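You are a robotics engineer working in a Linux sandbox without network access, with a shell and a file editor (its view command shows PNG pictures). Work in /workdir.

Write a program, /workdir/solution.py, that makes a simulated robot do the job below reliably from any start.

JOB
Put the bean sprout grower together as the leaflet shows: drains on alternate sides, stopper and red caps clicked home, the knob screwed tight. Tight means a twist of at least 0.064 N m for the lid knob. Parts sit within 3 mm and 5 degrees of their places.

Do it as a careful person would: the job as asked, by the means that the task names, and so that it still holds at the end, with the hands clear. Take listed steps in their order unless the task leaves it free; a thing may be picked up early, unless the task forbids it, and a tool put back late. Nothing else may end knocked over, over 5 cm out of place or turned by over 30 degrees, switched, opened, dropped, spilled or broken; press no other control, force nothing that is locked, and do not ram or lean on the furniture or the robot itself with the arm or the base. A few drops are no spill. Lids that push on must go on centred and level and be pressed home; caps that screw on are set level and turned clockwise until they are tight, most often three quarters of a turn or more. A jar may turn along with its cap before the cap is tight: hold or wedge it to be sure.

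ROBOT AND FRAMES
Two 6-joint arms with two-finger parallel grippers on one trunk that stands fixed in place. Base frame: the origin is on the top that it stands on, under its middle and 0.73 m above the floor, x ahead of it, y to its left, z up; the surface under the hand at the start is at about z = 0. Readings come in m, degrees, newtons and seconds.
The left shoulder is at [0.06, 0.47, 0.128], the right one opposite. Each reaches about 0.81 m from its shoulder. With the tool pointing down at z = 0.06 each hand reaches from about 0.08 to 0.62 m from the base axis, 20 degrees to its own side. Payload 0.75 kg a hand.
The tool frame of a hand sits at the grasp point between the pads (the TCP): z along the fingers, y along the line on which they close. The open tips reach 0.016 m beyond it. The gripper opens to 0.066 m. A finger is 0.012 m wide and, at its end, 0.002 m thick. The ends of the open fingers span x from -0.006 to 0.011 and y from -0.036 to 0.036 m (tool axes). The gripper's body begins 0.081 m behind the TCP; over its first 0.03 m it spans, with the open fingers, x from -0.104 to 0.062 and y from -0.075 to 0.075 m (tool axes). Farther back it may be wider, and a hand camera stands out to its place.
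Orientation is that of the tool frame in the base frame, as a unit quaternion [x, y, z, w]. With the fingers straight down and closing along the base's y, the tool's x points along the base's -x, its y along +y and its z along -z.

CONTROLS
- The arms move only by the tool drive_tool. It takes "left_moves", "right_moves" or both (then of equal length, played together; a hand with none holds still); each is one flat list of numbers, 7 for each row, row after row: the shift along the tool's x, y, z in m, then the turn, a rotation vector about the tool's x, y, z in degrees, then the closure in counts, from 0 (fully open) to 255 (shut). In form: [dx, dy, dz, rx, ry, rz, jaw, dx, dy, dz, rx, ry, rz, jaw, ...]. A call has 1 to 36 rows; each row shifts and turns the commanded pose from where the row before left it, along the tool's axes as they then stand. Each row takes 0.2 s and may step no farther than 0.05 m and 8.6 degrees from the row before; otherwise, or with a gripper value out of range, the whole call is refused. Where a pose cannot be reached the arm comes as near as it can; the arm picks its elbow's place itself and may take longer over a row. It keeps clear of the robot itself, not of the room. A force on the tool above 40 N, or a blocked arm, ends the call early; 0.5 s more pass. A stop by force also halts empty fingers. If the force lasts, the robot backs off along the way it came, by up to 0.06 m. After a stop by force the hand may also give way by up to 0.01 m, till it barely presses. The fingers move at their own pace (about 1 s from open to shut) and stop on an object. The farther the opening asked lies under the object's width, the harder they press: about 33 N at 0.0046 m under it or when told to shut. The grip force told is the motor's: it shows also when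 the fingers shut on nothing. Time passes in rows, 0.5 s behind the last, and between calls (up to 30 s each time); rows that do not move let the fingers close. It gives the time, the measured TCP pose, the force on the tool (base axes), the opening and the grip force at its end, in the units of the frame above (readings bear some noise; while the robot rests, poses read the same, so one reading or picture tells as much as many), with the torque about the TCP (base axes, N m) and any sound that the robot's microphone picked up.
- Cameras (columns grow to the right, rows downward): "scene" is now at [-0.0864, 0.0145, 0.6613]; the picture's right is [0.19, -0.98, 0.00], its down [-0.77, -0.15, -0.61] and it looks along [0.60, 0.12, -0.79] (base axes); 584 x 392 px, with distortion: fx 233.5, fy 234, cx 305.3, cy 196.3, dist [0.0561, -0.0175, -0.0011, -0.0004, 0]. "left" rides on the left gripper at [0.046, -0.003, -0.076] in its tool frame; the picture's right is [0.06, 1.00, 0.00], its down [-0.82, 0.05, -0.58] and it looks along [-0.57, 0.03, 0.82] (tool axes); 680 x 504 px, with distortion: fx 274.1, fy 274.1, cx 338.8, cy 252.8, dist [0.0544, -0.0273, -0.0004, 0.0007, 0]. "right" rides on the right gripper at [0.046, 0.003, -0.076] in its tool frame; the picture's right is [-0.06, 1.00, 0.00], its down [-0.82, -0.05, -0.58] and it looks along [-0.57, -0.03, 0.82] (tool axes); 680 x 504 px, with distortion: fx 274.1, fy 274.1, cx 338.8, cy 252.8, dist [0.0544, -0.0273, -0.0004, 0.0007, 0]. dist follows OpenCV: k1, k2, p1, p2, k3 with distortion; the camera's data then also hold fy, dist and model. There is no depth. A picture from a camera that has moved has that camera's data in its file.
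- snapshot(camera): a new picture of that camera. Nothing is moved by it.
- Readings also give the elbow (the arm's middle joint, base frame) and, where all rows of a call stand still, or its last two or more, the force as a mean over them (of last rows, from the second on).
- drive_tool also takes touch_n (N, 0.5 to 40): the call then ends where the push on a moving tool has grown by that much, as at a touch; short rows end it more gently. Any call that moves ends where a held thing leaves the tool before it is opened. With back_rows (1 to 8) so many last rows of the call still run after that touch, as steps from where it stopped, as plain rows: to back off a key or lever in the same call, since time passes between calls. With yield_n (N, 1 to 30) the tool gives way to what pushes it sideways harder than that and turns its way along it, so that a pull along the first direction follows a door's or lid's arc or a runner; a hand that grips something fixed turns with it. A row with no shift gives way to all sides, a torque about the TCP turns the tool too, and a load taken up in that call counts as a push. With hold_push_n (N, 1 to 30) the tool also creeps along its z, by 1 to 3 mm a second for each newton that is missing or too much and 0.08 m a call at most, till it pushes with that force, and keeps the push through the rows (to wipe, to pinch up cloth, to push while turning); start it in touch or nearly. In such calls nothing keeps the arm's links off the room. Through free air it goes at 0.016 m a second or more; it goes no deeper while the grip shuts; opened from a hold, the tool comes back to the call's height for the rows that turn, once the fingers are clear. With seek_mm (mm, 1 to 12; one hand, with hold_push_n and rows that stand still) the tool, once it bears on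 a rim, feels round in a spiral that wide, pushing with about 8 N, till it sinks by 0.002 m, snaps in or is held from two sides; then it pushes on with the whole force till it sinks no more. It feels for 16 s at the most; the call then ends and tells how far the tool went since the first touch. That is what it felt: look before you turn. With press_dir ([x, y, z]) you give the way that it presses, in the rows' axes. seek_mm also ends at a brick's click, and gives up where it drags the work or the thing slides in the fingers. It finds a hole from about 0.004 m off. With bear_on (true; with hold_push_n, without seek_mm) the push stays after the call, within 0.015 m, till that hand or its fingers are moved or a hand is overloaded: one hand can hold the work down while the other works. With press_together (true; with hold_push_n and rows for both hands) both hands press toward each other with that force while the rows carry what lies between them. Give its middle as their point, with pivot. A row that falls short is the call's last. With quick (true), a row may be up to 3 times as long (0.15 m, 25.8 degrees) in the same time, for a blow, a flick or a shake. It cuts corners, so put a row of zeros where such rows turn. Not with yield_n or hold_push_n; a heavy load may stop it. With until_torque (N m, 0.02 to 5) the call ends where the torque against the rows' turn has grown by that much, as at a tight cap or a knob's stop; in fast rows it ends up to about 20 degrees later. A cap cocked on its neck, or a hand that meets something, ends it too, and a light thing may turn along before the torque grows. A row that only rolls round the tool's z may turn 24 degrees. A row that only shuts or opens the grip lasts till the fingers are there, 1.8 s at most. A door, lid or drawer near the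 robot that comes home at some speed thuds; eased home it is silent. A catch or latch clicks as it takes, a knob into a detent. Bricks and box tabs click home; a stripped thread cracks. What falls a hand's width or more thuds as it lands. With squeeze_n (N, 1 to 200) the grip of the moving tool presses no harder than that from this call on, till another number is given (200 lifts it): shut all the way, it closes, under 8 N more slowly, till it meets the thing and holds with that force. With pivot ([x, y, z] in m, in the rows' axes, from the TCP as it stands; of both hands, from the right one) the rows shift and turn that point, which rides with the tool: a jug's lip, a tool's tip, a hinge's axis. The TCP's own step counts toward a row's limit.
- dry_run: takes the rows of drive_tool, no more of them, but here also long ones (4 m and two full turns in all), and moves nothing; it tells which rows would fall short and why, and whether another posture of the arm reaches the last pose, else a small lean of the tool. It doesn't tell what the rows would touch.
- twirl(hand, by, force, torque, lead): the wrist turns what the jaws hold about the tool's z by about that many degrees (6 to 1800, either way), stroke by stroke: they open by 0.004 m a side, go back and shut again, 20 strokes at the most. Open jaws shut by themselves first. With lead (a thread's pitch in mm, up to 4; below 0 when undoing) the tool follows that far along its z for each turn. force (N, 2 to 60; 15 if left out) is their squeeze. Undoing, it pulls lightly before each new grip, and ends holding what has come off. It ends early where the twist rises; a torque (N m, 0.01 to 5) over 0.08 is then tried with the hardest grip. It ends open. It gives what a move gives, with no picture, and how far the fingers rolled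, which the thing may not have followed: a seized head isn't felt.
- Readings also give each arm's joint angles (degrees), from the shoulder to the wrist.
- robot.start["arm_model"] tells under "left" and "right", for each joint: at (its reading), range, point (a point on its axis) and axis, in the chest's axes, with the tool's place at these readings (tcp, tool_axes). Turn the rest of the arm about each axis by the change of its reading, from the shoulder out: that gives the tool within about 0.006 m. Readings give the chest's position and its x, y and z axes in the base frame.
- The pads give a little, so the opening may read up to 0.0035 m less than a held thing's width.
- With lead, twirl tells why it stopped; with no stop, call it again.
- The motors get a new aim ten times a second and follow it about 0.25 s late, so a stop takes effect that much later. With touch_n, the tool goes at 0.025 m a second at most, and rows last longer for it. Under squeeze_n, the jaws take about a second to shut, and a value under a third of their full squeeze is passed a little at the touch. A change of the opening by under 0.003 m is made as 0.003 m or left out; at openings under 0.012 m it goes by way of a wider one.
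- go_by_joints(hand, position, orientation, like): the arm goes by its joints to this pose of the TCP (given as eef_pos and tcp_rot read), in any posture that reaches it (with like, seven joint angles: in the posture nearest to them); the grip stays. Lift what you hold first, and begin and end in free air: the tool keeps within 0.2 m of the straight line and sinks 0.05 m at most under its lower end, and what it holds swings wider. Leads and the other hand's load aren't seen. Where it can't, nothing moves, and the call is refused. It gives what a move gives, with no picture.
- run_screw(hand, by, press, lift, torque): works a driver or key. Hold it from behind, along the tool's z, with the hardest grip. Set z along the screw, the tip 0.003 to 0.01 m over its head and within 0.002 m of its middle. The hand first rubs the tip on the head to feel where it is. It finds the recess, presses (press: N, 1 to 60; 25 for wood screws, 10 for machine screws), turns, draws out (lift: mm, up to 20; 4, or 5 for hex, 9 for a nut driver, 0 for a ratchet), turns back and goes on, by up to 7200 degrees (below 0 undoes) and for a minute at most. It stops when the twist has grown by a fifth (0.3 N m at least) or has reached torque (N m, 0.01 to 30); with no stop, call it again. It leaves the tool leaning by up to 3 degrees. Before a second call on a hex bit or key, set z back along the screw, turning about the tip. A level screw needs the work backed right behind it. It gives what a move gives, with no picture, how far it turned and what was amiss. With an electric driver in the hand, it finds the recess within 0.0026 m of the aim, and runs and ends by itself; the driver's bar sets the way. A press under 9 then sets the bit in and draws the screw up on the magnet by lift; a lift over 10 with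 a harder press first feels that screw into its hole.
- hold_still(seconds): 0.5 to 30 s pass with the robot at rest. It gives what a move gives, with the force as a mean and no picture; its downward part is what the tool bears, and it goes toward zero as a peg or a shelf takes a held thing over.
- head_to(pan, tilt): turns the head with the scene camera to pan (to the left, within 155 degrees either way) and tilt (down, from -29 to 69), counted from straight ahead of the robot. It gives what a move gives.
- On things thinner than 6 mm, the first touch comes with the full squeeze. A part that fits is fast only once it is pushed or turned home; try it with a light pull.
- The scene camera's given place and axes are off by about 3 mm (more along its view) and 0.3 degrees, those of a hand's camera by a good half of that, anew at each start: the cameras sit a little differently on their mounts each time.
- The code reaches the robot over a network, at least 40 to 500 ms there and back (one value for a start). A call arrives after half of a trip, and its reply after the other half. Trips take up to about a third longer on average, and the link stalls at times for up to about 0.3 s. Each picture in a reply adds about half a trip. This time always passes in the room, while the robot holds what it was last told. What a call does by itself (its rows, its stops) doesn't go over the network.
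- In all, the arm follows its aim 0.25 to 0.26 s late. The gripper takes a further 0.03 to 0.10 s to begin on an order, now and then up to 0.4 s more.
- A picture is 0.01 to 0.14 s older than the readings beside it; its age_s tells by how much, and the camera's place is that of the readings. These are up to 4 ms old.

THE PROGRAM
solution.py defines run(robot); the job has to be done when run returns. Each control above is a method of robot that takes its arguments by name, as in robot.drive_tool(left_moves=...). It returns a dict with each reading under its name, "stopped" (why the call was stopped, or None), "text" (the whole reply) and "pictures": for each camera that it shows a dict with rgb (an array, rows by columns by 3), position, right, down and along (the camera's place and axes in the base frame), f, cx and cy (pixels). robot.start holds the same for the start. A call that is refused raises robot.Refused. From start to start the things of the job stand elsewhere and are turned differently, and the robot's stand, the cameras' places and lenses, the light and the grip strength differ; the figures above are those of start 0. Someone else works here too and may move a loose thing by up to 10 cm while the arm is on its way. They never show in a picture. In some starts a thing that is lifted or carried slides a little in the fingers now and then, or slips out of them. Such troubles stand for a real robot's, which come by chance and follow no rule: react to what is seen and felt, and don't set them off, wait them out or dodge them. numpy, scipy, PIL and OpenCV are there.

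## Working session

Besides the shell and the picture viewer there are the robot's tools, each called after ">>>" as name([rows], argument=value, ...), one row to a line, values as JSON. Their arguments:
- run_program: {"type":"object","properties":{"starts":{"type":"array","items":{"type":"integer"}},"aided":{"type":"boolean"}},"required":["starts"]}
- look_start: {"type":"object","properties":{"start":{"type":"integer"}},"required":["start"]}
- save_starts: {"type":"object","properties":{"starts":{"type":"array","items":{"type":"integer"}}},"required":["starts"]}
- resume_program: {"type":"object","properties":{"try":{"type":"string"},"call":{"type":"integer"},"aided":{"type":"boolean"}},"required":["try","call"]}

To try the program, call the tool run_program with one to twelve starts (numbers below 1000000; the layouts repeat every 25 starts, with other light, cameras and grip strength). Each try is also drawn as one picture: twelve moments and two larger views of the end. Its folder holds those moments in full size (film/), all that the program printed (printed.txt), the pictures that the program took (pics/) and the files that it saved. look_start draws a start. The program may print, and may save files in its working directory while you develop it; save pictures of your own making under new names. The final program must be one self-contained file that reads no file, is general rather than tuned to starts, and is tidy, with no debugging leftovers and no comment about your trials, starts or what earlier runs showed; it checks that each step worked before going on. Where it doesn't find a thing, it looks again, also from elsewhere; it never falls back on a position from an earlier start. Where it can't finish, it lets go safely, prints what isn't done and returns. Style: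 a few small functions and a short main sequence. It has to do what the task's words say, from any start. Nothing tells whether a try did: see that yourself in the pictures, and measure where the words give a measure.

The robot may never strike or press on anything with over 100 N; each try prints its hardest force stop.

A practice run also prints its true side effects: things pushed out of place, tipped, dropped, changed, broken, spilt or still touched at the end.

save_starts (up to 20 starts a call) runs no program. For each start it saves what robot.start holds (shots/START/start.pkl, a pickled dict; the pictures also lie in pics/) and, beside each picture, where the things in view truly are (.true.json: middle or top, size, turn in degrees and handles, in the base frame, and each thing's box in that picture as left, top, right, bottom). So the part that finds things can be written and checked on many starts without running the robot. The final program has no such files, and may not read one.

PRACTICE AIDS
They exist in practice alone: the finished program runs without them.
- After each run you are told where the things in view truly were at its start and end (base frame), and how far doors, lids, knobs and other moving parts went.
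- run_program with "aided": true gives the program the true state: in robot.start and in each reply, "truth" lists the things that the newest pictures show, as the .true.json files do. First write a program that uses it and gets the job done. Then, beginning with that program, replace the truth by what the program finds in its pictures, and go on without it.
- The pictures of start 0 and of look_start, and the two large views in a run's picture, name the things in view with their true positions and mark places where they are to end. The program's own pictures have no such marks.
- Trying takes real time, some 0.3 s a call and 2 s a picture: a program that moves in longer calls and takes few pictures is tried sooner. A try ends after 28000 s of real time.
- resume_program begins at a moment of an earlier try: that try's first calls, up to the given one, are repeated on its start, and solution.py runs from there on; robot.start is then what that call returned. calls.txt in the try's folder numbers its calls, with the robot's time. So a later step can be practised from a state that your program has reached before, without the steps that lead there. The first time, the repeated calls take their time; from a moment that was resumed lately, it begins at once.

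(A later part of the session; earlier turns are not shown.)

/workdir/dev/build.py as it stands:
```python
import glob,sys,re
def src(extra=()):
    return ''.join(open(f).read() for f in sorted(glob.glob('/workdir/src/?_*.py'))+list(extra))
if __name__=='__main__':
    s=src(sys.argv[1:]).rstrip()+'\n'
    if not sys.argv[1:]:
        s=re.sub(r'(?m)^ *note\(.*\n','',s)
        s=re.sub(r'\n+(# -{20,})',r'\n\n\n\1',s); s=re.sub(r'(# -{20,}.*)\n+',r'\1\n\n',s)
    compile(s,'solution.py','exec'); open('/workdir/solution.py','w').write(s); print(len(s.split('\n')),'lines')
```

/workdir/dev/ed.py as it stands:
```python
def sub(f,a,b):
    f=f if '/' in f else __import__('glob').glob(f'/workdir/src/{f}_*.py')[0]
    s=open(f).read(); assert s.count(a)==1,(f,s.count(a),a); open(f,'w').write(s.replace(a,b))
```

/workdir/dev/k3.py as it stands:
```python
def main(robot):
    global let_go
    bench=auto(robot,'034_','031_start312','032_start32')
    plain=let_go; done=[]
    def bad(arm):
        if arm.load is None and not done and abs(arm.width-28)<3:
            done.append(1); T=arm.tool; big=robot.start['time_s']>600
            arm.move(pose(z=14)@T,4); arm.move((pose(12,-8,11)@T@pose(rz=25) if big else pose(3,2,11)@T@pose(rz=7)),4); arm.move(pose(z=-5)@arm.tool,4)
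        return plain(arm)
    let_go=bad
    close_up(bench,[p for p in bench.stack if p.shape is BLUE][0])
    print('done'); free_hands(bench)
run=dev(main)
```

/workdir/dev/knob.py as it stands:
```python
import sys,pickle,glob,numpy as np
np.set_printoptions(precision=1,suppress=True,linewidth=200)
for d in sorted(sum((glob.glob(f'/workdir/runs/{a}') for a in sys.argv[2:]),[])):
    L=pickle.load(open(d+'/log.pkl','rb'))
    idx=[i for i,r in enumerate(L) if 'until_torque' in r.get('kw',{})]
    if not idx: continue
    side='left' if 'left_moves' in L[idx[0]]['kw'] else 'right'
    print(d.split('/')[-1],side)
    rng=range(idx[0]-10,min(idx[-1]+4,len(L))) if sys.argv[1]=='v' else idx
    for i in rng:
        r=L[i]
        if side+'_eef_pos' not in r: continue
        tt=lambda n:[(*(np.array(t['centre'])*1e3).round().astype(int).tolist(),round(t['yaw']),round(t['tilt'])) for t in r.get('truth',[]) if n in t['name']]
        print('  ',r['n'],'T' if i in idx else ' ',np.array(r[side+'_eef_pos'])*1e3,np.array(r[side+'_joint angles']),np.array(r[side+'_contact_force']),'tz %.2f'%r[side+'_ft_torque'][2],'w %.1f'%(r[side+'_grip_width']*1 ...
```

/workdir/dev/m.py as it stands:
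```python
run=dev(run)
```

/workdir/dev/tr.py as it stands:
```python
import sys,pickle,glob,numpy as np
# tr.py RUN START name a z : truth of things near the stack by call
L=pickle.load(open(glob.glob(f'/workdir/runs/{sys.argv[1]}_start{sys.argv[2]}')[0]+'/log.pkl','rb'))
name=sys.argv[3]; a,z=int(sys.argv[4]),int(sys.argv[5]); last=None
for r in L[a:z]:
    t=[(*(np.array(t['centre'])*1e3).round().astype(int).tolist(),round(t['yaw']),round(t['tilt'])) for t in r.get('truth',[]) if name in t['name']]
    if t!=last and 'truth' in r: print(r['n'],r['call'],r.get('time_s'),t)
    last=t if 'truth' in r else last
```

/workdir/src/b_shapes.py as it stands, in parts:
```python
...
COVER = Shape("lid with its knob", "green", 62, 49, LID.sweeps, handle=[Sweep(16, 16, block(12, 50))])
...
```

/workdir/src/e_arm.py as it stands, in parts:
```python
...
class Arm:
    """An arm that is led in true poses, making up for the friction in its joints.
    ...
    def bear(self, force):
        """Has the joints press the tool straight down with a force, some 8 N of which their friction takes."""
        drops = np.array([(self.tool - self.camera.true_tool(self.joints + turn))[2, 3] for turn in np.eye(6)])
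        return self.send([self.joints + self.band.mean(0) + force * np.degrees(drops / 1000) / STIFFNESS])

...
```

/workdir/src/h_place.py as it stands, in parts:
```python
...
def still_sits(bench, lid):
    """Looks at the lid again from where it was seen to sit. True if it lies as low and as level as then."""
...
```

```bash
cd /workdir/runs; for d in 037* 038*; do echo $d; sed -n '/tight/,$p' $d/notes.txt | grep -v "aim\|travel" | cut -c1-170; done
```

```text
037_start312
  tight 1.3003319131565831 [0.2, -0.02, -0.08] <203 -18 238 yaw -49 tilt 0>
  still sits [-7.51  3.23  4.08  2.04  3.14 -4.25] 1.0 92 <206 -11 224 yaw -93 tilt 4>
===== lid with its knob 448
plan 2.8805768182990987 right [212.42  -9.26 202.46   4.38   1.28 -93.2 ] grip 119.99999999999999 10.000000000000012 place 180.0
  find lid with its knob [-1.28 -1.34  4.58  1.13  2.23 -0.37] share 0.99 count 79 score 0.80
  over grip 1.3843594315543157
  at grip [ 0.47 -0.32 -1.52 -0.73 -0.49  0.  ]
  closed 28.7
  look left 3.1
  find blue tray [-1.47  1.59 -1.4  -0.07 -0.14  0.42] share 1.00 count 147 score 0.83
  find lid with its knob [ 1.24 -0.5  -2.1   0.2   0.69  0.12] share 0.97 count 96 score 0.77
  find lid with its knob [ 0.28  0.06  0.07 -0.    0.13 -0.08] share 1.00 count 99 score 0.79
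  landing [ 0.2  -0.05  0.   -0.05  0.27 -0.11] None
  find lid with its knob [-1.04  0.67 -0.01  0.38  0.22  0.18] share 1.00 count 97 score 0.76
  sunk [-1.65  1.46  2.07  0.16 -0.26 -0.02] [-0.61  0.78  2.09 -0.23 -0.48 -0.2 ] None
  find lid with its knob [-0.59  0.59 -0.52 -0.13  0.09 -0.01] share 1.00 count 100 score 0.81
  sits [-0.59  0.59 -0.52 -0.13  0.09 -0.01] None
038_start343
  tight 2.525379580539095 [0.2, 0.01, -0.04] <207 -18 238 yaw -89 tilt 0>
  still sits [  7.86  14.21   6.63   0.03   0.03 -23.53] 0.967741935483871 90 <221 -25 225 yaw -112 tilt 0>
===== lid with its knob 477
plan 4.6019217012079885 right [ 225.4   -22.1   206.     -0.29    0.41 -112.82] grip -165.0 10.00000000000005 place 180.0
  find lid with its knob [ 2.71 -1.38  5.72 -0.13 -0.12  0.19] share 1.00 count 74 score 0.78
  over grip 0.28094971743419705
  at grip [ 0.72 -1.05 -0.41  0.09 -0.18 -0.78]
  closed 28.400000000000002
  look left 2.9
  find blue tray [ 0.62  0.54 -0.9   0.08 -0.2   1.53] share 0.97 count 171 score 0.57
  find lid with its knob [-1.83  1.82 -0.48 -0.15  0.48 -0.05] share 1.00 count 94 score 0.75
  find lid with its knob [-0.2   0.19  0.3  -0.02 -0.01  0.1 ] share 0.99 count 93 score 0.75
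  landing [-0.14  0.61  0.   -0.34  0.34 -0.18] None
  find lid with its knob [ 0.28 -0.65 -0.98 -0.01  0.24  0.03] share 1.00 count 93 score 0.75
  sunk [-0.5   0.35 -0.05 -0.3  -0.05 -0.21] [-0.79  1.    0.93 -0.29 -0.29 -0.24] None
  find lid with its knob [ 0.06  0.3  -0.23 -0.29  0.01 -0.19] share 1.00 count 102 score 0.77
  sits [ 0.06  0.3  -0.23 -0.29  0.01 -0.19] None
```

```bash
cd /workdir
python3 - <<'E'
import sys; sys.path.insert(0,'/workdir/dev')
from ed import sub
sub('h','''Not fitted: {', '.join(left)}.")''','''Not done: {', '.join(left) or 'the last look at the lid'}.")''')
E
grep -n "TROUBLE" runs/034_start336/notes.txt; n=$(grep -n TROUBLE runs/034_start336/notes.txt | head -1 | cut -d: -f1); sed -n "$((n-48)),$((n+50))p" runs/034_start336/notes.txt | grep -v "aim" | cut -c1-200
```

```text
203:  TROUBLE the cap does not go on 200
250:  TROUBLE the left arm has not got there 255
  landing [ 0.6  -0.78 -0.   -0.9  -0.85  0.08] <206 -8 116 yaw 90 tilt 2>
  find green tray [-0.5  -0.18  1.85  0.78  1.69  0.23] share 0.92 count 143 score 0.26
  sunk [ 0.69  0.18 -0.4   0.66 -0.1   0.7 ] [ 1.25  0.36 -2.23 -0.11 -1.79  0.46] <206 -8 109 yaw 91 tilt 0>
  find green tray [ 0.65  0.27 -0.78  0.71 -0.04  0.7 ] share 0.94 count 157 score 0.33
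  sits [ 0.65  0.27 -0.78  0.71 -0.04  0.7 ] <206 -8 109 yaw 91 tilt 0>
  travel right 7 cost 0.0 0.0
===== mesh 162
plan 20.0 right [ 397.2  -155.53    0.     -0.     -0.    -92.96] grip 0.0 0.0 place 0.0
  travel left 18 cost 0.0 0.0
  travel right 20 cost 0.0 0.0
  find mesh [-0.96 -1.21  1.94  0.12 -0.07 -0.06] share 0.95 count 110 score 0.71
  over grip -0.6878451102603336
  at grip [ 1.61 -0.92  0.69  0.1   0.17 -0.14]
  closed 5.0
  travel right 29 cost 0.0 0.0
  look left 6.2
  travel left 11 cost 0.0 0.0
  find green tray [ 6.08 -1.36 -2.46 -0.22 -0.29  0.65] share 0.82 count 122 score 0.29
  travel right 5 cost 0.0 0.0
  find mesh [ 3.74  0.15 -5.03  0.41 -0.33 -0.47] share 0.88 count 92 score 0.59
  find mesh [-0.06 -0.12  0.08 -0.11  0.11 -0.02] share 0.88 count 93 score 0.58
  landing [-0.38  0.17  0.1  -0.18  0.09 -0.04] <206 -6 162 yaw 91 tilt 14>
  down [ 0.57  0.02 -1.32  0.08  0.2   0.24]
  down [-1.47  0.02  0.93 -0.04  0.28 -0.41]
  find mesh [ 0.2   2.18  0.99  0.01 -0.88  1.1 ] share 0.58 count 11 score 0.09
  find mesh [-3.69  0.26  3.14 -1.56 -0.14 -0.06] share 0.81 count 44 score 0.20
  sits [-3.69  0.26  3.14 -1.56 -0.14 -0.06] <206 -7 107 yaw 91 tilt 0>
  travel left 11 cost 0.0 0.0
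===== cap 184
plan 14.735575325990595 right [462.71 -65.83   0.     0.     0.   -90.  ] grip -105.0 0.0 place 105.00000000000001
  travel right 18 cost 0.0 0.0
  find cap [ 0.19 -1.07 -0.06 -0.01 -0.09  0.  ] share 1.00 count 70 score 0.67
  over grip 0.6509796141665909
  at grip [-0.34 -1.49 -0.65  0.32 -0.12 -0.13]
  closed 16.8
  travel right 19 cost 0.0 0.0
  find cap [-0.74  0.28  0.57 -0.53 -0.24  0.  ] share 0.93 count 54 score 0.46
  find green tray [-5.2   0.51  0.29  0.31 -0.31  0.11] share 0.75 count 58 score 0.45
  find green tray [ 0.04 -0.01  0.7   0.17 -0.11 -0.27] share 0.63 count 33 score 0.40
  landing [ 0.02 -0.1  -0.    0.31 -0.52 -0.22]
  dab [-1.29 -0.19  2.77] [-1.3, -6.9, 10.9]
  sunk [-0.75 -1.53 13.59 -1.72  1.01  0.02]
  TROUBLE the cap does not go on 200
  travel right 18 cost 0.0 0.0
  travel right 16 cost 0.0 0.0
  look right 1.1
  travel right 8 cost 0.0 0.0
  find green tray [-0.08  0.37 -0.02  0.23  0.28  0.18] share 0.92 count 134 score 0.43
plan 16.73762051981246 right [384.5 -57.3   0.   -0.   -0.  -90. ] grip 0.0 0.0 place 0.0
  travel right 20 cost 0.0 0.0
  find cap [ 0.8  -0.63 -0.05  0.03 -0.11  0.  ] share 1.00 count 70 score 0.68
  over grip -1.603520576115141
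  at grip [ 0.55  2.56 -0.24 -0.41  0.44 -0.01]
  closed 16.2
  travel right 29 cost 0.0 0.0
  find cap [ 0.19  1.67  0.79  0.01 -0.15 -0.  ] share 0.91 count 53 score 0.39
  find green tray [-0.1  -0.27  0.4   0.22 -0.36  0.07] share 0.77 count 55 score 0.48
  find green tray [-0.28 -0.07  0.72  0.25  0.03 -0.3 ] share 0.62 count 32 score 0.37
  landing [ 0.11 -0.31  0.   -0.07 -0.55  0.37]
  dab [ 0.17 -0.03 10.94] [-0.8, -2.7, 2.4]
  sunk [ 0.1  -0.4   0.4  -0.22 -0.72  0.05]
  push [ 0.14 -0.54  0.31 -0.3  -0.8   0.22] [3.1, 11.2, 4.5]
  push [ 0.44 -0.58  0.31 -0.46 -1.29  0.09] [3.5, 10.2, 5.8]
  push [ 0.95 -0.61  0.22 -0.54 -1.53  0.1 ] [3.1, 8.4, 10.5]
  push [ 0.93 -0.47  0.14 -0.7  -1.7   0.11] [2.1, 6.8, 10.9]
  push [ 1.5  -0.49 -0.06 -0.77 -2.1   0.22] [1.8, 3.4, 12.6]
  push [ 1.74 -0.54 -0.24 -0.93 -2.43  0.24] [0.4, 0.7, 16.9]
   # 237 drive_tool None ['heard: snap']
  push [ 1.21 -0.14 -1.25 -0.93 -2.59  0.18] [0.4, -3.2, 19.1]
  walled 15.8 21.8
===== green tray 245
plan 20.0 left [400.52 177.7    0.    -0.    -0.   -91.68] grip -90.00000000000001 0.0 place 180.0
  travel right 10 cost 0.0 0.0
  look left 1.0
  travel left 11 cost 0.0 0.0
  find green tray [-1.41 -1.67 -0.45  0.03  0.3   0.19] share 0.97 count 160 score 0.75
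  pipe marks {0: 87, 90: 8, 180: 11, 270: 9}
plan 20.0 left [398.89 179.16  -0.45   0.26   0.22 -91.5 ] grip -90.00000000000001 0.0 place 180.0
  travel left 36 cost 0.0 0.0
  find green tray [ 0.54  1.91 -0.42 -0.2   0.38 -0.13] share 0.97 count 148 score 0.71
  over grip 0.380394725091179
  at grip [ 0.31 -0.72 -0.38  0.22  0.23  0.22]
  closed 2.0
   # 255 drive_tool stopped in row 3 (left hand): the held thing left the tool; the commanded pose is now the measured one ['stopped in row 3 (left hand): the held thing left the tool; the commanded p
  TROUBLE the left arm has not got there 255
  travel left 19 cost 0.0 0.0
  look right 1.2
  travel right 11 cost 0.0 0.0
```

```bash
cd /workdir/runs; for f in */notes.txt; do awk -v d=${f%/*} '/=====/{p=$2" "$3} /held thing left/{print d, p, $2, $6,$7,$8,$9}' $f; done | tail -40; cat 0{26,33}_*/printed.txt | sort | uniq -c | sort -rn
```

```text
025_start230 lid 331 339 row 4 (right hand):
027_start307 blue tray 300 row 4 (left hand):
032_start318 lid 393 401 row 4 (right hand):
034_start336 green tray 255 row 3 (left hand):
     20 The grower is put together.
      9 Trying again: the stack is not seen well.
      6 Trying again: no hand can bring the green tray to its place.
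      3 Trying again: the right arm has not got there.
      3 Trying again: the mesh is not in the fingers.
      3 Trying again: the cap does not go on.
      2 Trying again: the knob is not in the fingers.
      2 Trying again: no cap is seen well enough to be taken.
      2 Giving up: the cap is not in its place. Not fitted: 1 x lid, 1 x blue tray, 1 x mesh, 1 x green tray, 3 x cap, 1 x knob.
      1 Trying again: the green tray is not seen in the hand.
      1 Trying again: the green tray is not in the fingers.
      1 Trying again: the cap is not in the fingers.
      1 Giving up: the knob does not come tight. Not fitted: 1 x knob.
      1 Giving up: the green tray is not in its place. Not fitted: 1 x lid, 1 x blue tray, 1 x mesh, 1 x green tray, 2 x cap, 1 x knob.
```

```bash
cd /workdir/dev; python3 build.py logger.py m.py; timeout 500 python3 fake.py 18 3 2>&1 | tail -5
```

```text
1794 lines
18 spot(200,-18,-89)   shift mesh [  70. -165.    0.    0.    0.  -90.] 7.9645915210828395 spot(200,-18,-89) |S |G seeg32 |M seem27 |C |G |M seem42 |C |G |M seem39 |C |B |C |L |K rows 2295 cpu 14s
3 spot(200,-24,-89) |S |G seeg32 |M seem27 |C |G |M seem42 |C |G |M seem49 |C |B |C |L |K seel45 rows 2230 cpu 14s
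```

>>> run_program(starts=[344,345,346,347,348,349,350,351,352,353,354,355], aided=true)

```text
start 344: the program ran to its end; ended at 866 s after 473 calls; force stops 1, the hardest at 40 N; side effects: none; picture: runs/039_start344/film.png
truly, at the start (base frame, m): drip basin middle [0.275, -0.055, 0.028], turned -98.0 degrees; sprouting tray middle [0.203, 0.124, 0.022], turned -76.0 degrees; seed mesh middle [0.229, -0.229, 0.012], turned -92.0 degrees; sprouting tray middle [0.201, 0.312, 0.022], turned -75.0 degrees; seed mesh middle [0.248, -0.377, 0.012], turned -83.0 degrees; sprouting tray middle [0.388, 0.106, 0.022], turned -92.0 degrees; seed mesh middle [0.382, -0.238, 0.012], turned -88.0 degrees; watering tray middle [0.383, 0.279, 0.022], turned -105.0 degrees; grower lid middle [0.463, -0.412, 0.018], turned -99.0 degrees; basin stopper middle [0.491, 0.026, 0.017], turned -82.0 degrees; siphon cap middle [0.389, -0.007, 0.012], turned -92.0 degrees; siphon cap middle [0.403, -0.044, 0.012], turned -91.0 degrees; siphon cap middle [0.404, -0.128, 0.012], turned -62.0 degrees; siphon cap middle [0.447, -0.154, 0.012], turned -79.0 degrees; lid knob middle [0.454, -0.062, 0.013], turned -101.0 degrees; sprout grower leaflet middle [0.629, -0.014, 0.133], turned -89.0 degrees
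truly, at the end (base frame, m): drip basin middle [0.207, -0.04, 0.028], turned -92.0 degrees; sprouting tray middle [0.207, -0.04, 0.071], turned -93.0 degrees; sprouting tray middle [0.206, -0.04, 0.147], turned -93.0 degrees; sprouting tray middle [0.206, -0.04, 0.109], turned 87.0 degrees; watering tray middle [0.205, -0.041, 0.185], turned 87.0 degrees; grower lid middle [0.205, -0.041, 0.219], turned -92.0 degrees; lid knob middle [0.205, -0.041, 0.238], turned 32.0 degrees; mung bean tin middle [0.342, 0.46, 0.067], turned -90.0 degrees; rinsing jug middle [0.351, -0.56, 0.06], turned -90.0 degrees
Trying again: the right arm has not got there.
The grower is put together.

start 345: the program ran to its end; ended at 915 s after 439 calls; force stops 0; side effects: none; picture: runs/039_start345/film.png
truly, at the start (base frame, m): drip basin middle [0.292, -0.055, 0.028], turned -103.0 degrees; sprouting tray middle [0.227, 0.133, 0.022], turned -92.0 degrees; seed mesh middle [0.245, -0.225, 0.012], turned -93.0 degrees; sprouting tray middle [0.226, 0.308, 0.022], turned -85.0 degrees; seed mesh middle [0.25, -0.367, 0.012], turned -76.0 degrees; sprouting tray middle [0.377, 0.11, 0.022], turned -92.0 degrees; seed mesh middle [0.391, -0.224, 0.012], turned -88.0 degrees; watering tray middle [0.418, 0.286, 0.022], turned -91.0 degrees; grower lid middle [0.472, -0.406, 0.018], turned -74.0 degrees; basin stopper middle [0.479, 0.032, 0.017], turned -85.0 degrees; siphon cap middle [0.423, 0.0, 0.012], turned -94.0 degrees; siphon cap middle [0.415, -0.043, 0.012], turned -97.0 degrees; siphon cap middle [0.416, -0.092, 0.012], turned -82.0 degrees; siphon cap middle [0.403, -0.14, 0.012], turned -104.0 degrees; lid knob middle [0.488, -0.042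, 0.013], turned -79.0 degrees; sprout grower leaflet middle [0.665, 0.055, 0.133], turned -99.0 degrees
truly, at the end (base frame, m): drip basin middle [0.204, -0.025, 0.028], turned -91.0 degrees; sprouting tray middle [0.204, -0.025, 0.071], turned -91.0 degrees; sprouting tray middle [0.205, -0.025, 0.109], turned 89.0 degrees; sprouting tray middle [0.205, -0.024, 0.147], turned -91.0 degrees; watering tray middle [0.205, -0.024, 0.185], turned 89.0 degrees; grower lid middle [0.205, -0.024, 0.219], turned -90.0 degrees; lid knob middle [0.205, -0.024, 0.238], turned -60.0 degrees; mung bean tin middle [0.342, 0.46, 0.067], turned -90.0 degrees; rinsing jug middle [0.351, -0.56, 0.06], turned -90.0 degrees
The grower is put together.

start 346: the program ran to its end; ended at 744 s after 456 calls; force stops 0; side effects: none; picture: runs/039_start346/film.png
truly, at the start (base frame, m): drip basin middle [0.291, -0.01, 0.028], turned -85.0 degrees; sprouting tray middle [0.201, 0.172, 0.022], turned -74.0 degrees; seed mesh middle [0.196, -0.163, 0.012], turned -91.0 degrees; sprouting tray middle [0.244, 0.352, 0.022], turned -119.0 degrees; seed mesh middle [0.195, -0.346, 0.012], turned -107.0 degrees; sprouting tray middle [0.381, 0.18, 0.022], turned -98.0 degrees; seed mesh middle [0.377, -0.164, 0.012], turned -91.0 degrees; watering tray middle [0.411, 0.352, 0.022], turned -85.0 degrees; grower lid middle [0.444, -0.36, 0.018], turned -95.0 degrees; basin stopper middle [0.472, 0.06, 0.017], turned -119.0 degrees; siphon cap middle [0.397, 0.056, 0.012], turned -100.0 degrees; siphon cap middle [0.411, 0.015, 0.012], turned -96.0 degrees; siphon cap middle [0.406, -0.021, 0.012], turned -92.0 degrees; siphon cap middle [0.474, -0.067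, 0.012], turned -87.0 degrees; lid knob middle [0.471, -0.002, 0.013], turned -70.0 degrees; sprout grower leaflet middle [0.614, -0.026, 0.133], turned -89.0 degrees
truly, at the end (base frame, m): drip basin middle [0.215, -0.015, 0.028], turned -87.0 degrees; sprouting tray middle [0.215, -0.015, 0.071], turned -87.0 degrees; sprouting tray middle [0.215, -0.014, 0.109], turned 92.0 degrees; sprouting tray middle [0.215, -0.014, 0.147], turned -88.0 degrees; watering tray middle [0.215, -0.014, 0.185], turned 93.0 degrees; grower lid middle [0.215, -0.014, 0.219], turned -87.0 degrees; lid knob middle [0.215, -0.014, 0.238], turned -33.0 degrees; mung bean tin middle [0.342, 0.51, 0.067], turned -90.0 degrees; rinsing jug middle [0.351, -0.51, 0.06], turned -90.0 degrees
The grower is put together.

start 347: the program ran to its end; ended at 907 s after 511 calls; force stops 0; side effects: none; picture: runs/039_start347/film.png
truly, at the start (base frame, m): drip basin middle [0.262, -0.008, 0.028], turned -99.0 degrees; sprouting tray middle [0.188, 0.162, 0.022], turned -80.0 degrees; seed mesh middle [0.217, -0.169, 0.012], turned -100.0 degrees; sprouting tray middle [0.228, 0.336, 0.022], turned -66.0 degrees; seed mesh middle [0.157, -0.331, 0.012], turned -117.0 degrees; sprouting tray middle [0.419, 0.156, 0.022], turned -85.0 degrees; seed mesh middle [0.396, -0.178, 0.012], turned -89.0 degrees; watering tray middle [0.431, 0.313, 0.022], turned -89.0 degrees; grower lid middle [0.41, -0.337, 0.018], turned -92.0 degrees; basin stopper middle [0.469, 0.051, 0.017], turned -93.0 degrees; siphon cap middle [0.407, 0.049, 0.012], turned -57.0 degrees; siphon cap middle [0.412, 0.001, 0.012], turned -115.0 degrees; siphon cap middle [0.388,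 -0.067, 0.012], turned -55.0 degrees; siphon cap middle [0.486, -0.102, 0.012], turned -76.0 degrees; lid knob middle [0.47, 0.003, 0.013], turned -88.0 degrees; sprout grower leaflet middle [0.649, -0.1, 0.133], turned -102.0 degrees
truly, at the end (base frame, m): drip basin middle [0.215, -0.019, 0.028], turned -96.0 degrees; sprouting tray middle [0.215, -0.018, 0.071], turned -96.0 degrees; sprouting tray middle [0.214, -0.017, 0.147], turned -96.0 degrees; sprouting tray middle [0.214, -0.017, 0.109], turned 84.0 degrees; watering tray middle [0.214, -0.017, 0.185], turned 85.0 degrees; grower lid middle [0.214, -0.017, 0.219], turned -95.0 degrees; lid knob middle [0.214, -0.017, 0.238], turned -94.0 degrees; mung bean tin middle [0.342, 0.51, 0.067], turned -90.0 degrees; rinsing jug middle [0.351, -0.51, 0.06], turned -90.0 degrees
Trying again: the left arm has not got there.
The grower is put together.

start 348: the program ran to its end; ended at 959 s after 497 calls; force stops 0; side effects: none; picture: runs/039_start348/film.png
truly, at the start (base frame, m): drip basin middle [0.283, -0.005, 0.028], turned -78.0 degrees; sprouting tray middle [0.263, 0.177, 0.022], turned -92.0 degrees; seed mesh middle [0.201, -0.175, 0.012], turned -84.0 degrees; sprouting tray middle [0.245, 0.372, 0.022], turned -92.0 degrees; seed mesh middle [0.218, -0.356, 0.012], turned -120.0 degrees; sprouting tray middle [0.427, 0.171, 0.022], turned -86.0 degrees; seed mesh middle [0.412, -0.197, 0.012], turned -103.0 degrees; watering tray middle [0.435, 0.347, 0.022], turned -101.0 degrees; grower lid middle [0.395, -0.368, 0.018], turned -92.0 degrees; basin stopper middle [0.474, 0.051, 0.017], turned -82.0 degrees; siphon cap middle [0.419, 0.059, 0.012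], turned -107.0 degrees; siphon cap middle [0.411, 0.005, 0.012], turned -95.0 degrees; siphon cap middle [0.408, -0.077, 0.012], turned -84.0 degrees; siphon cap middle [0.487, -0.072, 0.012], turned -68.0 degrees; lid knob middle [0.455, -0.012, 0.013], turned -89.0 degrees; mung bean tin middle [0.342, 0.51, 0.067], turned -90.0 degrees
truly, at the end (base frame, m): drip basin middle [0.211, -0.02, 0.028], turned -89.0 degrees; sprouting tray middle [0.212, -0.019, 0.109], turned 91.0 degrees; sprouting tray middle [0.212, -0.019, 0.147], turned -89.0 degrees; sprouting tray middle [0.211, -0.019, 0.071], turned -89.0 degrees; watering tray middle [0.212, -0.019, 0.185], turned 91.0 degrees; grower lid middle [0.213, -0.02, 0.219], turned -88.0 degrees; lid knob middle [0.213, -0.02, 0.238], turned 4.0 degrees; mung bean tin middle [0.342, 0.51, 0.067], turned -90.0 degrees; rinsing jug middle [0.351, -0.51, 0.06], turned -90.0 degrees
The grower is put together.

start 349: the program ran to its end; ended at 797 s after 466 calls; force stops 0; side effects: none; picture: runs/039_start349/film.png
truly, at the start (base frame, m): drip basin middle [0.3, -0.006, 0.028], turned -94.0 degrees; sprouting tray middle [0.252, 0.166, 0.022], turned -77.0 degrees; seed mesh middle [0.126, -0.087, 0.012], turned -107.0 degrees; sprouting tray middle [0.254, 0.341, 0.022], turned -96.0 degrees; seed mesh middle [0.185, -0.289, 0.012], turned -69.0 degrees; sprouting tray middle [0.414, 0.188, 0.022], turned -91.0 degrees; seed mesh middle [0.356, -0.162, 0.012], turned -81.0 degrees; watering tray middle [0.417, 0.37, 0.022], turned -93.0 degrees; grower lid middle [0.484, -0.326, 0.018], turned -106.0 degrees; basin stopper middle [0.476, 0.063, 0.017], turned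 -72.0 degrees; siphon cap middle [0.423, 0.061, 0.012], turned -71.0 degrees; siphon cap middle [0.398, 0.022, 0.012], turned -97.0 degrees; siphon cap middle [0.406, -0.053, 0.012], turned -78.0 degrees; siphon cap middle [0.468, -0.107, 0.012], turned -108.0 degrees; lid knob middle [0.472, 0.005, 0.013], turned -93.0 degrees; sprout grower leaflet middle [0.619, 0.055, 0.133], turned -93.0 degrees
truly, at the end (base frame, m): drip basin middle [0.214, -0.015, 0.028], turned -91.0 degrees; sprouting tray middle [0.214, -0.014, 0.071], turned -91.0 degrees; sprouting tray middle [0.214, -0.014, 0.109], turned 89.0 degrees; sprouting tray middle [0.214, -0.013, 0.147], turned -91.0 degrees; watering tray middle [0.214, -0.012, 0.185], turned 89.0 degrees; grower lid middle [0.215, -0.012, 0.219], turned -90.0 degrees; lid knob middle [0.215, -0.012, 0.238], turned 10.0 degrees; mung bean tin middle [0.342, 0.51, 0.067], turned -90.0 degrees; rinsing jug middle [0.351, -0.51, 0.06], turned -90.0 degrees
The grower is put together.

start 350: the program ran to its end; ended at 800 s after 476 calls; force stops 0; side effects: none; picture: runs/039_start350/film.png
truly, at the start (base frame, m): drip basin middle [0.264, -0.008, 0.028], turned -86.0 degrees; sprouting tray middle [0.189, 0.164, 0.022], turned -70.0 degrees; seed mesh middle [0.253, -0.172, 0.012], turned -84.0 degrees; sprouting tray middle [0.236, 0.35, 0.022], turned -78.0 degrees; seed mesh middle [0.215, -0.328, 0.012], turned -100.0 degrees; sprouting tray middle [0.481, 0.169, 0.022], turned -84.0 degrees; seed mesh middle [0.449, -0.164, 0.012], turned -96.0 degrees; watering tray middle [0.478, 0.35, 0.022], turned -109.0 degrees; grower lid middle [0.432, -0.32, 0.018], turned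 -100.0 degrees; basin stopper middle [0.355, 0.094, 0.017], turned -95.0 degrees; siphon cap middle [0.415, -0.072, 0.012], turned -76.0 degrees; siphon cap middle [0.362, -0.028, 0.012], turned -97.0 degrees; siphon cap middle [0.419, -0.015, 0.012], turned -110.0 degrees; siphon cap middle [0.438, 0.061, 0.012], turned -103.0 degrees; lid knob middle [0.517, 0.019, 0.013], turned -87.0 degrees; sprout grower leaflet middle [0.678, -0.001, 0.133], turned -95.0 degrees
truly, at the end (base frame, m): drip basin middle [0.207, -0.014, 0.028], turned -89.0 degrees; sprouting tray middle [0.207, -0.013, 0.071], turned -89.0 degrees; sprouting tray middle [0.207, -0.013, 0.109], turned 91.0 degrees; sprouting tray middle [0.207, -0.012, 0.147], turned -89.0 degrees; watering tray middle [0.208, -0.012, 0.185], turned 91.0 degrees; grower lid middle [0.208, -0.011, 0.219], turned -88.0 degrees; lid knob middle [0.208, -0.011, 0.238], turned 19.0 degrees; mung bean tin middle [0.342, 0.51, 0.067], turned -90.0 degrees; rinsing jug middle [0.351, -0.51, 0.06], turned -90.0 degrees
The grower is put together.

start 351: the program ran to its end; ended at 888 s after 464 calls; force stops 0; side effects: none; picture: runs/039_start351/film.png
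truly, at the start (base frame, m): drip basin middle [0.267, -0.052, 0.028], turned -69.0 degrees; sprouting tray middle [0.268, 0.129, 0.022], turned -91.0 degrees; seed mesh middle [0.251, -0.219, 0.012], turned -85.0 degrees; sprouting tray middle [0.191, 0.279, 0.022], turned -100.0 degrees; seed mesh middle [0.204, -0.358, 0.012], turned -94.0 degrees; sprouting tray middle [0.411, 0.124, 0.022], turned -88.0 degrees; seed mesh middle [0.417, -0.23, 0.012], turned -71.0 degrees; watering tray middle [0.389, 0.296, 0.022], turned -93.0 degrees; grower lid middle [0.448, -0.406, 0.018], turned -92.0 degrees; basin stopper middle [0.477, 0.001, 0.017], turned -67.0 degrees; siphon cap middle [0.421, 0.029, 0.012], turned -68.0 degrees; siphon cap middle [0.426, -0.016, 0.012], turned -89.0 degrees; siphon cap middle [0.386, -0.077, 0.012], turned -75.0 degrees; siphon cap middle [0.471, -0.096, 0.012], turned -79.0 degrees; lid knob middle [0.474, -0.053, 0.013], turned -93.0 degrees; sprout grower leaflet middle [0.659, -0.015, 0.133], turned -79.0 degrees
truly, at the end (base frame, m): drip basin middle [0.22, -0.012, 0.028], turned -92.0 degrees; sprouting tray middle [0.22, -0.012, 0.071], turned -92.0 degrees; sprouting tray middle [0.22, -0.011, 0.109], turned 88.0 degrees; sprouting tray middle [0.221, -0.011, 0.147], turned -92.0 degrees; watering tray middle [0.221, -0.01, 0.185], turned 88.0 degrees; grower lid middle [0.221, -0.01, 0.219], turned -92.0 degrees; lid knob middle [0.221, -0.01, 0.238], turned -49.0 degrees; mung bean tin middle [0.342, 0.46, 0.067], turned -90.0 degrees; rinsing jug middle [0.351, -0.56, 0.06], turned -90.0 degrees
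The grower is put together.

start 352: the program ran to its end; ended at 814 s after 478 calls; force stops 0; side effects: none; picture: runs/039_start352/film.png
truly, at the start (base frame, m): drip basin middle [0.246, 0.01, 0.028], turned -84.0 degrees; sprouting tray middle [0.239, 0.173, 0.022], turned -98.0 degrees; seed mesh middle [0.254, -0.164, 0.012], turned -83.0 degrees; sprouting tray middle [0.253, 0.345, 0.022], turned -102.0 degrees; seed mesh middle [0.221, -0.337, 0.012], turned -77.0 degrees; sprouting tray middle [0.402, 0.177, 0.022], turned -79.0 degrees; seed mesh middle [0.415, -0.161, 0.012], turned -80.0 degrees; watering tray middle [0.435, 0.349, 0.022], turned -77.0 degrees; grower lid middle [0.425, -0.325, 0.018], turned -108.0 degrees; basin stopper middle [0.356, 0.054, 0.017], turned -63.0 degrees; siphon cap middle [0.353, -0.016, 0.012], turned -73.0 degrees; siphon cap middle [0.402, 0.057, 0.012], turned -104.0 degrees; siphon cap middle [0.367, -0.056, 0.012], turned -59.0 degrees; siphon cap middle [0.456, 0.039, 0.012], turned -119.0 degrees; lid knob middle [0.453, -0.013, 0.013], turned -78.0 degrees; mung bean tin middle [0.342, 0.51, 0.067], turned -90.0 degrees
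truly, at the end (base frame, m): drip basin middle [0.2, -0.016, 0.028], turned -89.0 degrees; sprouting tray middle [0.2, -0.016, 0.071], turned -89.0 degrees; sprouting tray middle [0.2, -0.015, 0.147], turned -89.0 degrees; sprouting tray middle [0.2, -0.015, 0.109], turned 91.0 degrees; watering tray middle [0.2, -0.015, 0.185], turned 91.0 degrees; grower lid middle [0.2, -0.014, 0.219], turned -88.0 degrees; lid knob middle [0.2, -0.014, 0.238], turned 14.0 degrees; mung bean tin middle [0.342, 0.51, 0.067], turned -90.0 degrees; rinsing jug middle [0.351, -0.51, 0.06], turned -90.0 degrees
Trying again: the left arm has not got there.
The grower is put together.

start 353: the program ran to its end; ended at 810 s after 401 calls; force stops 0; side effects: none; picture: runs/039_start353/film.png
truly, at the start (base frame, m): drip basin middle [0.242, -0.061, 0.028], turned -102.0 degrees; sprouting tray middle [0.217, 0.129, 0.022], turned -94.0 degrees; seed mesh middle [0.22, -0.231, 0.012], turned -88.0 degrees; sprouting tray middle [0.161, 0.293, 0.022], turned -82.0 degrees; seed mesh middle [0.073, -0.245, 0.012], turned -90.0 degrees; sprouting tray middle [0.398, 0.135, 0.022], turned -88.0 degrees; seed mesh middle [0.373, -0.224, 0.012], turned -96.0 degrees; watering tray middle [0.332, 0.305, 0.022], turned -84.0 degrees; grower lid middle [0.367, -0.391, 0.018], turned -123.0 degrees; basin stopper middle [0.424, 0.015, 0.017], turned -69.0 degrees; siphon cap middle [0.378, 0.033, 0.012], turned -74.0 degrees; siphon cap middle [0.358, -0.036, 0.012], turned -100.0 degrees; siphon cap middle [0.351, -0.092, 0.012], turned -71.0 degrees; siphon cap middle [0.443, -0.129, 0.012], turned -92.0 degrees; lid knob middle [0.44, -0.047, 0.013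], turned -51.0 degrees; rinsing jug middle [0.301, -0.56, 0.06], turned -90.0 degrees
truly, at the end (base frame, m): drip basin middle [0.207, -0.03, 0.028], turned -92.0 degrees; sprouting tray middle [0.151, 0.099, 0.062], turned -167.0 degrees; sprouting tray middle [0.132, 0.178, 0.062], turned -166.0 degrees; seed mesh middle [0.08, -0.239, 0.012], turned -92.0 degrees; sprouting tray middle [0.142, 0.14, 0.062], turned 14.0 degrees; watering tray middle [0.332, 0.305, 0.022], turned -84.0 degrees; grower lid middle [0.367, -0.391, 0.018], turned -123.0 degrees; basin stopper middle [0.207, -0.03, 0.02], turned -71.0 degrees; siphon cap middle [0.378, 0.033, 0.012], turned -74.0 degrees; siphon cap middle [0.358, -0.036, 0.012], turned -100.0 degrees; lid knob middle [0.44, -0.047, 0.013], turned -51.0 degrees; mung bean tin middle [0.292, 0.46, 0.067], turned -90.0 degrees; rinsing jug middle [0.301, -0.56, 0.06], turned -90.0 degrees
Trying again: the stack is not seen well.
Trying again: the stack is not seen well.
Trying again: the stack is not seen well.
Trying again: the stack is not seen well.
Trying again: the stack is not seen well.
Trying again: the stack is not seen well.
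Giving up: the mesh is not in its place. Not done: 1 x lid, 1 x blue tray, 1 x mesh, 2 x cap, 1 x knob.

start 354: the program ran to its end; ended at 965 s after 454 calls; force stops 0; side effects: none; picture: runs/039_start354/film.png
truly, at the start (base frame, m): drip basin middle [0.257, 0.0, 0.028], turned -108.0 degrees; sprouting tray middle [0.187, 0.179, 0.022], turned -90.0 degrees; seed mesh middle [0.27, -0.165, 0.012], turned -94.0 degrees; sprouting tray middle [0.255, 0.33, 0.022], turned -85.0 degrees; seed mesh middle [0.312, -0.321, 0.012], turned -109.0 degrees; sprouting tray middle [0.428, 0.169, 0.022], turned -87.0 degrees; seed mesh middle [0.42, -0.16, 0.012], turned -84.0 degrees; watering tray middle [0.42, 0.341, 0.022], turned -88.0 degrees; grower lid middle [0.494, -0.341, 0.018], turned -59.0 degrees; basin stopper middle [0.461, 0.04, 0.017], turned -87.0 degrees; siphon cap middle [0.33, 0.142, 0.012], turned -114.0 degrees; siphon cap middle [0.376, 0.021, 0.012], turned -68.0 degrees; siphon cap middle [0.388, -0.041, 0.012], turned -85.0 degrees; siphon cap middle [0.464, -0.059, 0.012], turned -75.0 degrees; lid knob middle [0.465, -0.011, 0.013], turned -101.0 degrees; sprout grower leaflet middle [0.657, 0.026, 0.133], turned -88.0 degrees
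truly, at the end (base frame, m): drip basin middle [0.208, -0.011, 0.028], turned -88.0 degrees; sprouting tray middle [0.208, -0.011, 0.071], turned -89.0 degrees; sprouting tray middle [0.208, -0.01, 0.147], turned -88.0 degrees; sprouting tray middle [0.208, -0.01, 0.109], turned 91.0 degrees; watering tray middle [0.209, -0.009, 0.185], turned 92.0 degrees; grower lid middle [0.209, -0.009, 0.219], turned -88.0 degrees; lid knob middle [0.209, -0.009, 0.238], turned -100.0 degrees; mung bean tin middle [0.342, 0.51, 0.067], turned -90.0 degrees; rinsing jug middle [0.351, -0.51, 0.06], turned -90.0 degrees
The grower is put together.

start 355: the program ran to its end; ended at 898 s after 466 calls; force stops 0; side effects: none; picture: runs/039_start355/film.png
truly, at the start (base frame, m): drip basin middle [0.29, 0.005, 0.028], turned -92.0 degrees; sprouting tray middle [0.232, 0.164, 0.022], turned -79.0 degrees; seed mesh middle [0.251, -0.153, 0.012], turned -108.0 degrees; sprouting tray middle [0.263, 0.347, 0.022], turned -94.0 degrees; seed mesh middle [0.169, -0.314, 0.012], turned -87.0 degrees; sprouting tray middle [0.43, 0.186, 0.022], turned -87.0 degrees; seed mesh middle [0.452, -0.168, 0.012], turned -86.0 degrees; watering tray middle [0.484, 0.344, 0.022], turned -77.0 degrees; grower lid middle [0.413, -0.325, 0.018], turned -73.0 degrees; basin stopper middle [0.457, 0.059, 0.017], turned -103.0 degrees; siphon cap middle [0.405, 0.068, 0.012], turned -94.0 degrees; siphon cap middle [0.405, 0.012, 0.012], turned -79.0 degrees; siphon cap middle [0.347, -0.152, 0.012], turned -93.0 degrees; siphon cap middle [0.396, -0.029, 0.012], turned -73.0 degrees; lid knob middle [0.469, -0.013, 0.013], turned -93.0 degrees; sprout grower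 leaflet middle [0.685, -0.086, 0.133], turned -87.0 degrees
truly, at the end (base frame, m): drip basin middle [0.188, 0.0, 0.028], turned -93.0 degrees; sprouting tray middle [0.189, 0.001, 0.071], turned -93.0 degrees; sprouting tray middle [0.189, 0.001, 0.109], turned 87.0 degrees; sprouting tray middle [0.189, 0.002, 0.147], turned -93.0 degrees; watering tray middle [0.189, 0.002, 0.185], turned 87.0 degrees; grower lid middle [0.189, 0.003, 0.219], turned -93.0 degrees; lid knob middle [0.189, 0.003, 0.238], turned -56.0 degrees; mung bean tin middle [0.342, 0.51, 0.067], turned -90.0 degrees; rinsing jug middle [0.351, -0.51, 0.06], turned -90.0 degrees
The grower is put together.
```

```bash
cd /workdir/dev; n=$(grep -n TROUBLE ../runs/039_start353/notes.txt | head -1 | cut -d: -f1); sed -n "$((n-50)),$((n+2))p" ../runs/039_start353/notes.txt | grep -v "aim" | cut -c1-170; python3 tr.py 039 353 sprouting 250 330
```

```text
plan 25.696166358380164 left [159.88 296.03   1.65  -0.18   0.3  -81.96] grip -1.4033418597069752e-14 0.0 place 180.0
  travel left 15 cost 0.0 0.0
  find green tray [ 1.21  0.1   2.06  0.15 -0.11 -0.06] share 0.99 count 143 score 0.79
  over grip 2.4204148216000476
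  at grip [ 0.94 -0.9  -0.21  0.07 -0.11  0.07]
  closed 2.1
  travel left 8 cost 0.0 0.0
  find green tray [ 0.32  1.16  0.22  0.54  0.08 -0.36] share 0.87 count 60 score 0.50
  look right 1.8
  travel right 7 cost 0.0 0.0
  find green tray [ 0.75  0.11 -0.09  0.12  0.06 -0.14] share 0.81 count 132 score 0.07
  travel left 10 cost 0.0 0.0
  find green tray [ 0.89 -1.9  -0.21 -0.48 -0.18 -0.21] share 0.83 count 148 score 0.24
  find green tray [-0.09 -0.47 -0.27 -0.36  0.01 -0.13] share 0.83 count 151 score 0.17
  landing [0.03 0.24 0.   0.37 0.1  0.2 ] <207 -29 160 yaw -92 tilt 1>
  find green tray [-1.26  0.09 -1.08  0.36 -0.61 -0.13] share 0.81 count 121 score 0.15
  sunk [-1.52 -0.05 -0.97  0.47  0.4  -0.03] [-0.24 -0.13  0.08  0.11  1.01  0.1 ] <207 -29 147 yaw -92 tilt 0>
  find green tray [-1.23  0.09 -0.9   0.38  0.41  0.02] share 0.79 count 123 score 0.15
  sits [-1.23  0.09 -0.9   0.38  0.41  0.02] <207 -30 147 yaw -92 tilt 0>
  travel right 7 cost 0.0 0.0
===== mesh 238
plan 22.07681425065666 right [  71.7  -244.45    0.     -0.     -0.    -90.07] grip 180.0 10.000000000000012 place 0.0
  travel left 14 cost 0.0 0.0
  travel right 9 cost 0.0 0.0
  find mesh [ 1.21  2.22  0.76  0.26  0.09 -0.27] share 0.91 count 105 score 0.66
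  over grip 0.4508970086790818
  at grip [ 0.29 -0.18 -0.41 -0.16 -0.14 -0.14]
  closed 4.7
  travel right 6 cost 0.0 0.0
  look left 6.5
  travel left 9 cost 0.0 0.0
  find green tray [-1.4   0.82  2.26 -0.63  0.52  0.5 ] share 0.16 count 26 score -0.00
  stack search [104.06 -34.88   2.05  -0.5   -0.25   0.65] 0.2556818181818182 45
  travel left 9 cost 0.0 0.0
  travel right 2 cost 0.0 0.0
  look left 6.4
  travel left 12 cost 0.0 0.0
  find green tray [-0.14  0.96 -0.53 -0.03 -0.11  1.26] share 0.03 count 5 score 0.00
  stack search [-93.5   30.4    0.5    0.17   0.69   0.88] 0.3375796178343949 53
  travel left 13 cost 0.0 0.0
  travel right 2 cost 0.0 0.0
  look left 7.2
  travel left 12 cost 0.0 0.0
  find green tray [-0.74 -0.67 -0.02  0.13 -0.16  0.97] share 0.06 count 9 score -0.00
  stack search [-52.07 -34.61   0.    -0.5   -2.21  15.66] 0.27411167512690354 54
  TROUBLE the stack is not seen well 257
  travel left 12 cost 0.0 0.0
  travel right 7 cost 0.0 0.0
250 drive_tool 437.1 [(151, 99, 62, -167, 90), (132, 178, 62, -166, 90), (142, 140, 62, 14, 90)]
```

```bash
cd /workdir/dev; for s in 344 347 352; do echo == $s; n=$(grep -n TROUBLE ../runs/039_start$s/notes.txt | head -1 | cut -d: -f1); sed -n "$((n-9)),$((n))p" ../runs/039_start$s/notes.txt | grep -v "aim" | cut -c1-220; done; grep -h "still sits" ../runs/039*/notes.txt; python3 knob.py s '039*' | grep -v "219, " | cut -c1-160
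```

```text
== 344
  travel right 6 cost 0.0 0.0
  look right 0.8
  travel right 13 cost 0.0 0.0
  travel right 17 cost 0.0 0.0
spot [200. -30.   0.   0.   0. -90.]
plan 7.918833266554853 right [275.87 -52.68   0.    -0.    -0.   -97.69] grip 90.0 0.0 place 0.0
  travel right 12 cost 0.0 0.0
  find basin [ 0.6  -0.12  0.29  0.   -0.29 -0.3 ] share 0.94 count 148 score 0.69
   # 28 drive_tool stopped in row 6 (right hand): the force on the tool passed its limit at 40 N (the readings are from after the stop); the commanded pose is now the measured one ['stopped in row 6 (right hand): the for
  TROUBLE the right arm has not got there 28
== 347
  pipe marks {0: 115, 90: 9, 180: 15, 270: 16}
plan 17.685233364723366 left [185.95 160.78   0.73   0.05   0.03 -80.54] grip 0.0 0.0 place 0.0
  travel left 6 cost 0.0 0.0
  find green tray [-0.09  0.1   0.62 -0.21 -0.19  0.13] share 0.99 count 98 score 0.77
  over grip 0.6484819403680504
  at grip [-0.46  0.3  -0.65  0.1  -0.25  0.17]
  closed 2.2
  travel left 4 cost 0.0 0.0
   # 79 drive_tool stopped in row 4 (left hand): the held thing left the tool; the commanded pose is now the measured one ['stopped in row 4 (left hand): the held thing left the tool; the commanded pose is now the measur
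  TROUBLE the left arm has not got there 79
== 352
  find green tray [-0.31 -1.09 -0.46  0.35  0.18 -0.16] share 0.97 count 181 score 0.74
  pipe marks {0: 72, 90: 13, 180: 22, 270: 19}
plan 20.0 left [405.53 177.55  -0.46   0.42  -0.09 -78.81] grip -90.0 0.0 place 180.0
  travel left 42 cost 0.0 0.0
  find green tray [-0.49  0.25 -1.11  0.38  0.32 -0.04] share 0.89 count 111 score 0.67
  over grip -0.24832688342348064
  at grip [ 0.43 -1.32  0.25  0.11 -0.26 -0.08]
  closed 2.1
   # 140 drive_tool stopped in row 3 (left hand): the held thing left the tool; the commanded pose is now the measured one ['stopped in row 3 (left hand): the held thing left the tool; the commanded pose is now the measu
  TROUBLE the left arm has not got there 140
  still sits [ 0.35 -0.    0.09 -0.06  0.05  0.76] 1.0 101 <205 -41 219 yaw -92 tilt 0>
  still sits [ 0.18 -0.71  0.18 -0.01  0.06  0.18] 1.0 104 <205 -24 219 yaw -90 tilt 0>
  still sits [  0.17  -1.12  -0.18   0.04  -0.03 -89.89] 0.9888888888888889 89 <215 -14 219 yaw -87 tilt 0>
  still sits [ -0.51  -0.76   0.19  -0.14  -0.09 -88.31] 1.0 100 <214 -17 219 yaw -95 tilt 0>
  still sits [ 2.41  0.53 -0.23  0.04 -0.01  1.56] 0.9484536082474226 92 <213 -20 219 yaw -88 tilt 0>
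  still sits [-0.46  0.94  0.05  0.09 -0.14  0.52] 1.0 101 <215 -12 219 yaw -90 tilt 0>
  still sits [ -0.74   0.01  -0.11  -0.02  -0.   -89.66] 0.989010989010989 90 <208 -11 219 yaw -88 tilt 0>
  still sits [-0.01  1.18  0.    0.03 -0.   -0.01] 0.9803921568627451 100 <221 -10 219 yaw -92 tilt 0>
  still sits [-1.49  0.32  0.24 -0.04  0.03  1.42] 1.0 101 <200 -14 219 yaw -88 tilt 0>
  still sits [ -0.14   0.82   0.2   -0.11  -0.03 -90.  ] 0.9603960396039604 97 <209 -9 219 yaw -88 tilt 0>
  still sits [-0.85 -1.33  0.01  0.02  0.    0.08] 1.0 101 <189 3 219 yaw -93 tilt 0>
039_start344 right
039_start345 right
039_start346 right
039_start347 right
039_start348 right
039_start349 right
039_start350 right
039_start351 right
   450 T [211.6 -11.9 269.8] [ 70.3  29.3   0.   39.5   3.6 109.9 139. ] [-3.3 -5.9 15.1] tz -0.03 w 0.0 lid (221, -4, 221, -92, 2) knob (221, -4, 239, -26, 2) 
039_start352 right
039_start354 right
039_start355 right
   400 T [204.5   7.7 239.3] [ 72.7  35.    0.   35.7   1.3 110.6 141.9] [5.2 8.8 8. ] tz 0.03 w 0.0 lid (178, -1, 222, -92, 3) knob (177, -1, 244, -91, 3) 
   410 T [182.7  11.3 241.2] [ 75.   34.2   0.   36.8   1.8 110.4  63.3] [2.1 9.9 6.5] tz -0.02 w 0.0 lid (198, -10, 226, -102, 6) knob (199, -12, 248, -114, 6)
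   438 T [196.9   1.3 244.8] [  73.3   32.5    0.    39.1    1.2  109.9 -109.8] [ 0.9 -0.2 19.2] tz 0.12 w 26.9 lid (189, 5, 220, -93, 1) knob (189, 5, 239, -68
   450 T [191.3   0.1 250.3] [ 73.8  31.9   0.   38.8   1.6 110.5 -24.2] [2.5 6.9 5.7] tz -0.09 w 28.2 lid (189, 9, 221, -93, 2) knob (189, 10, 240, -54, 2) sto
```

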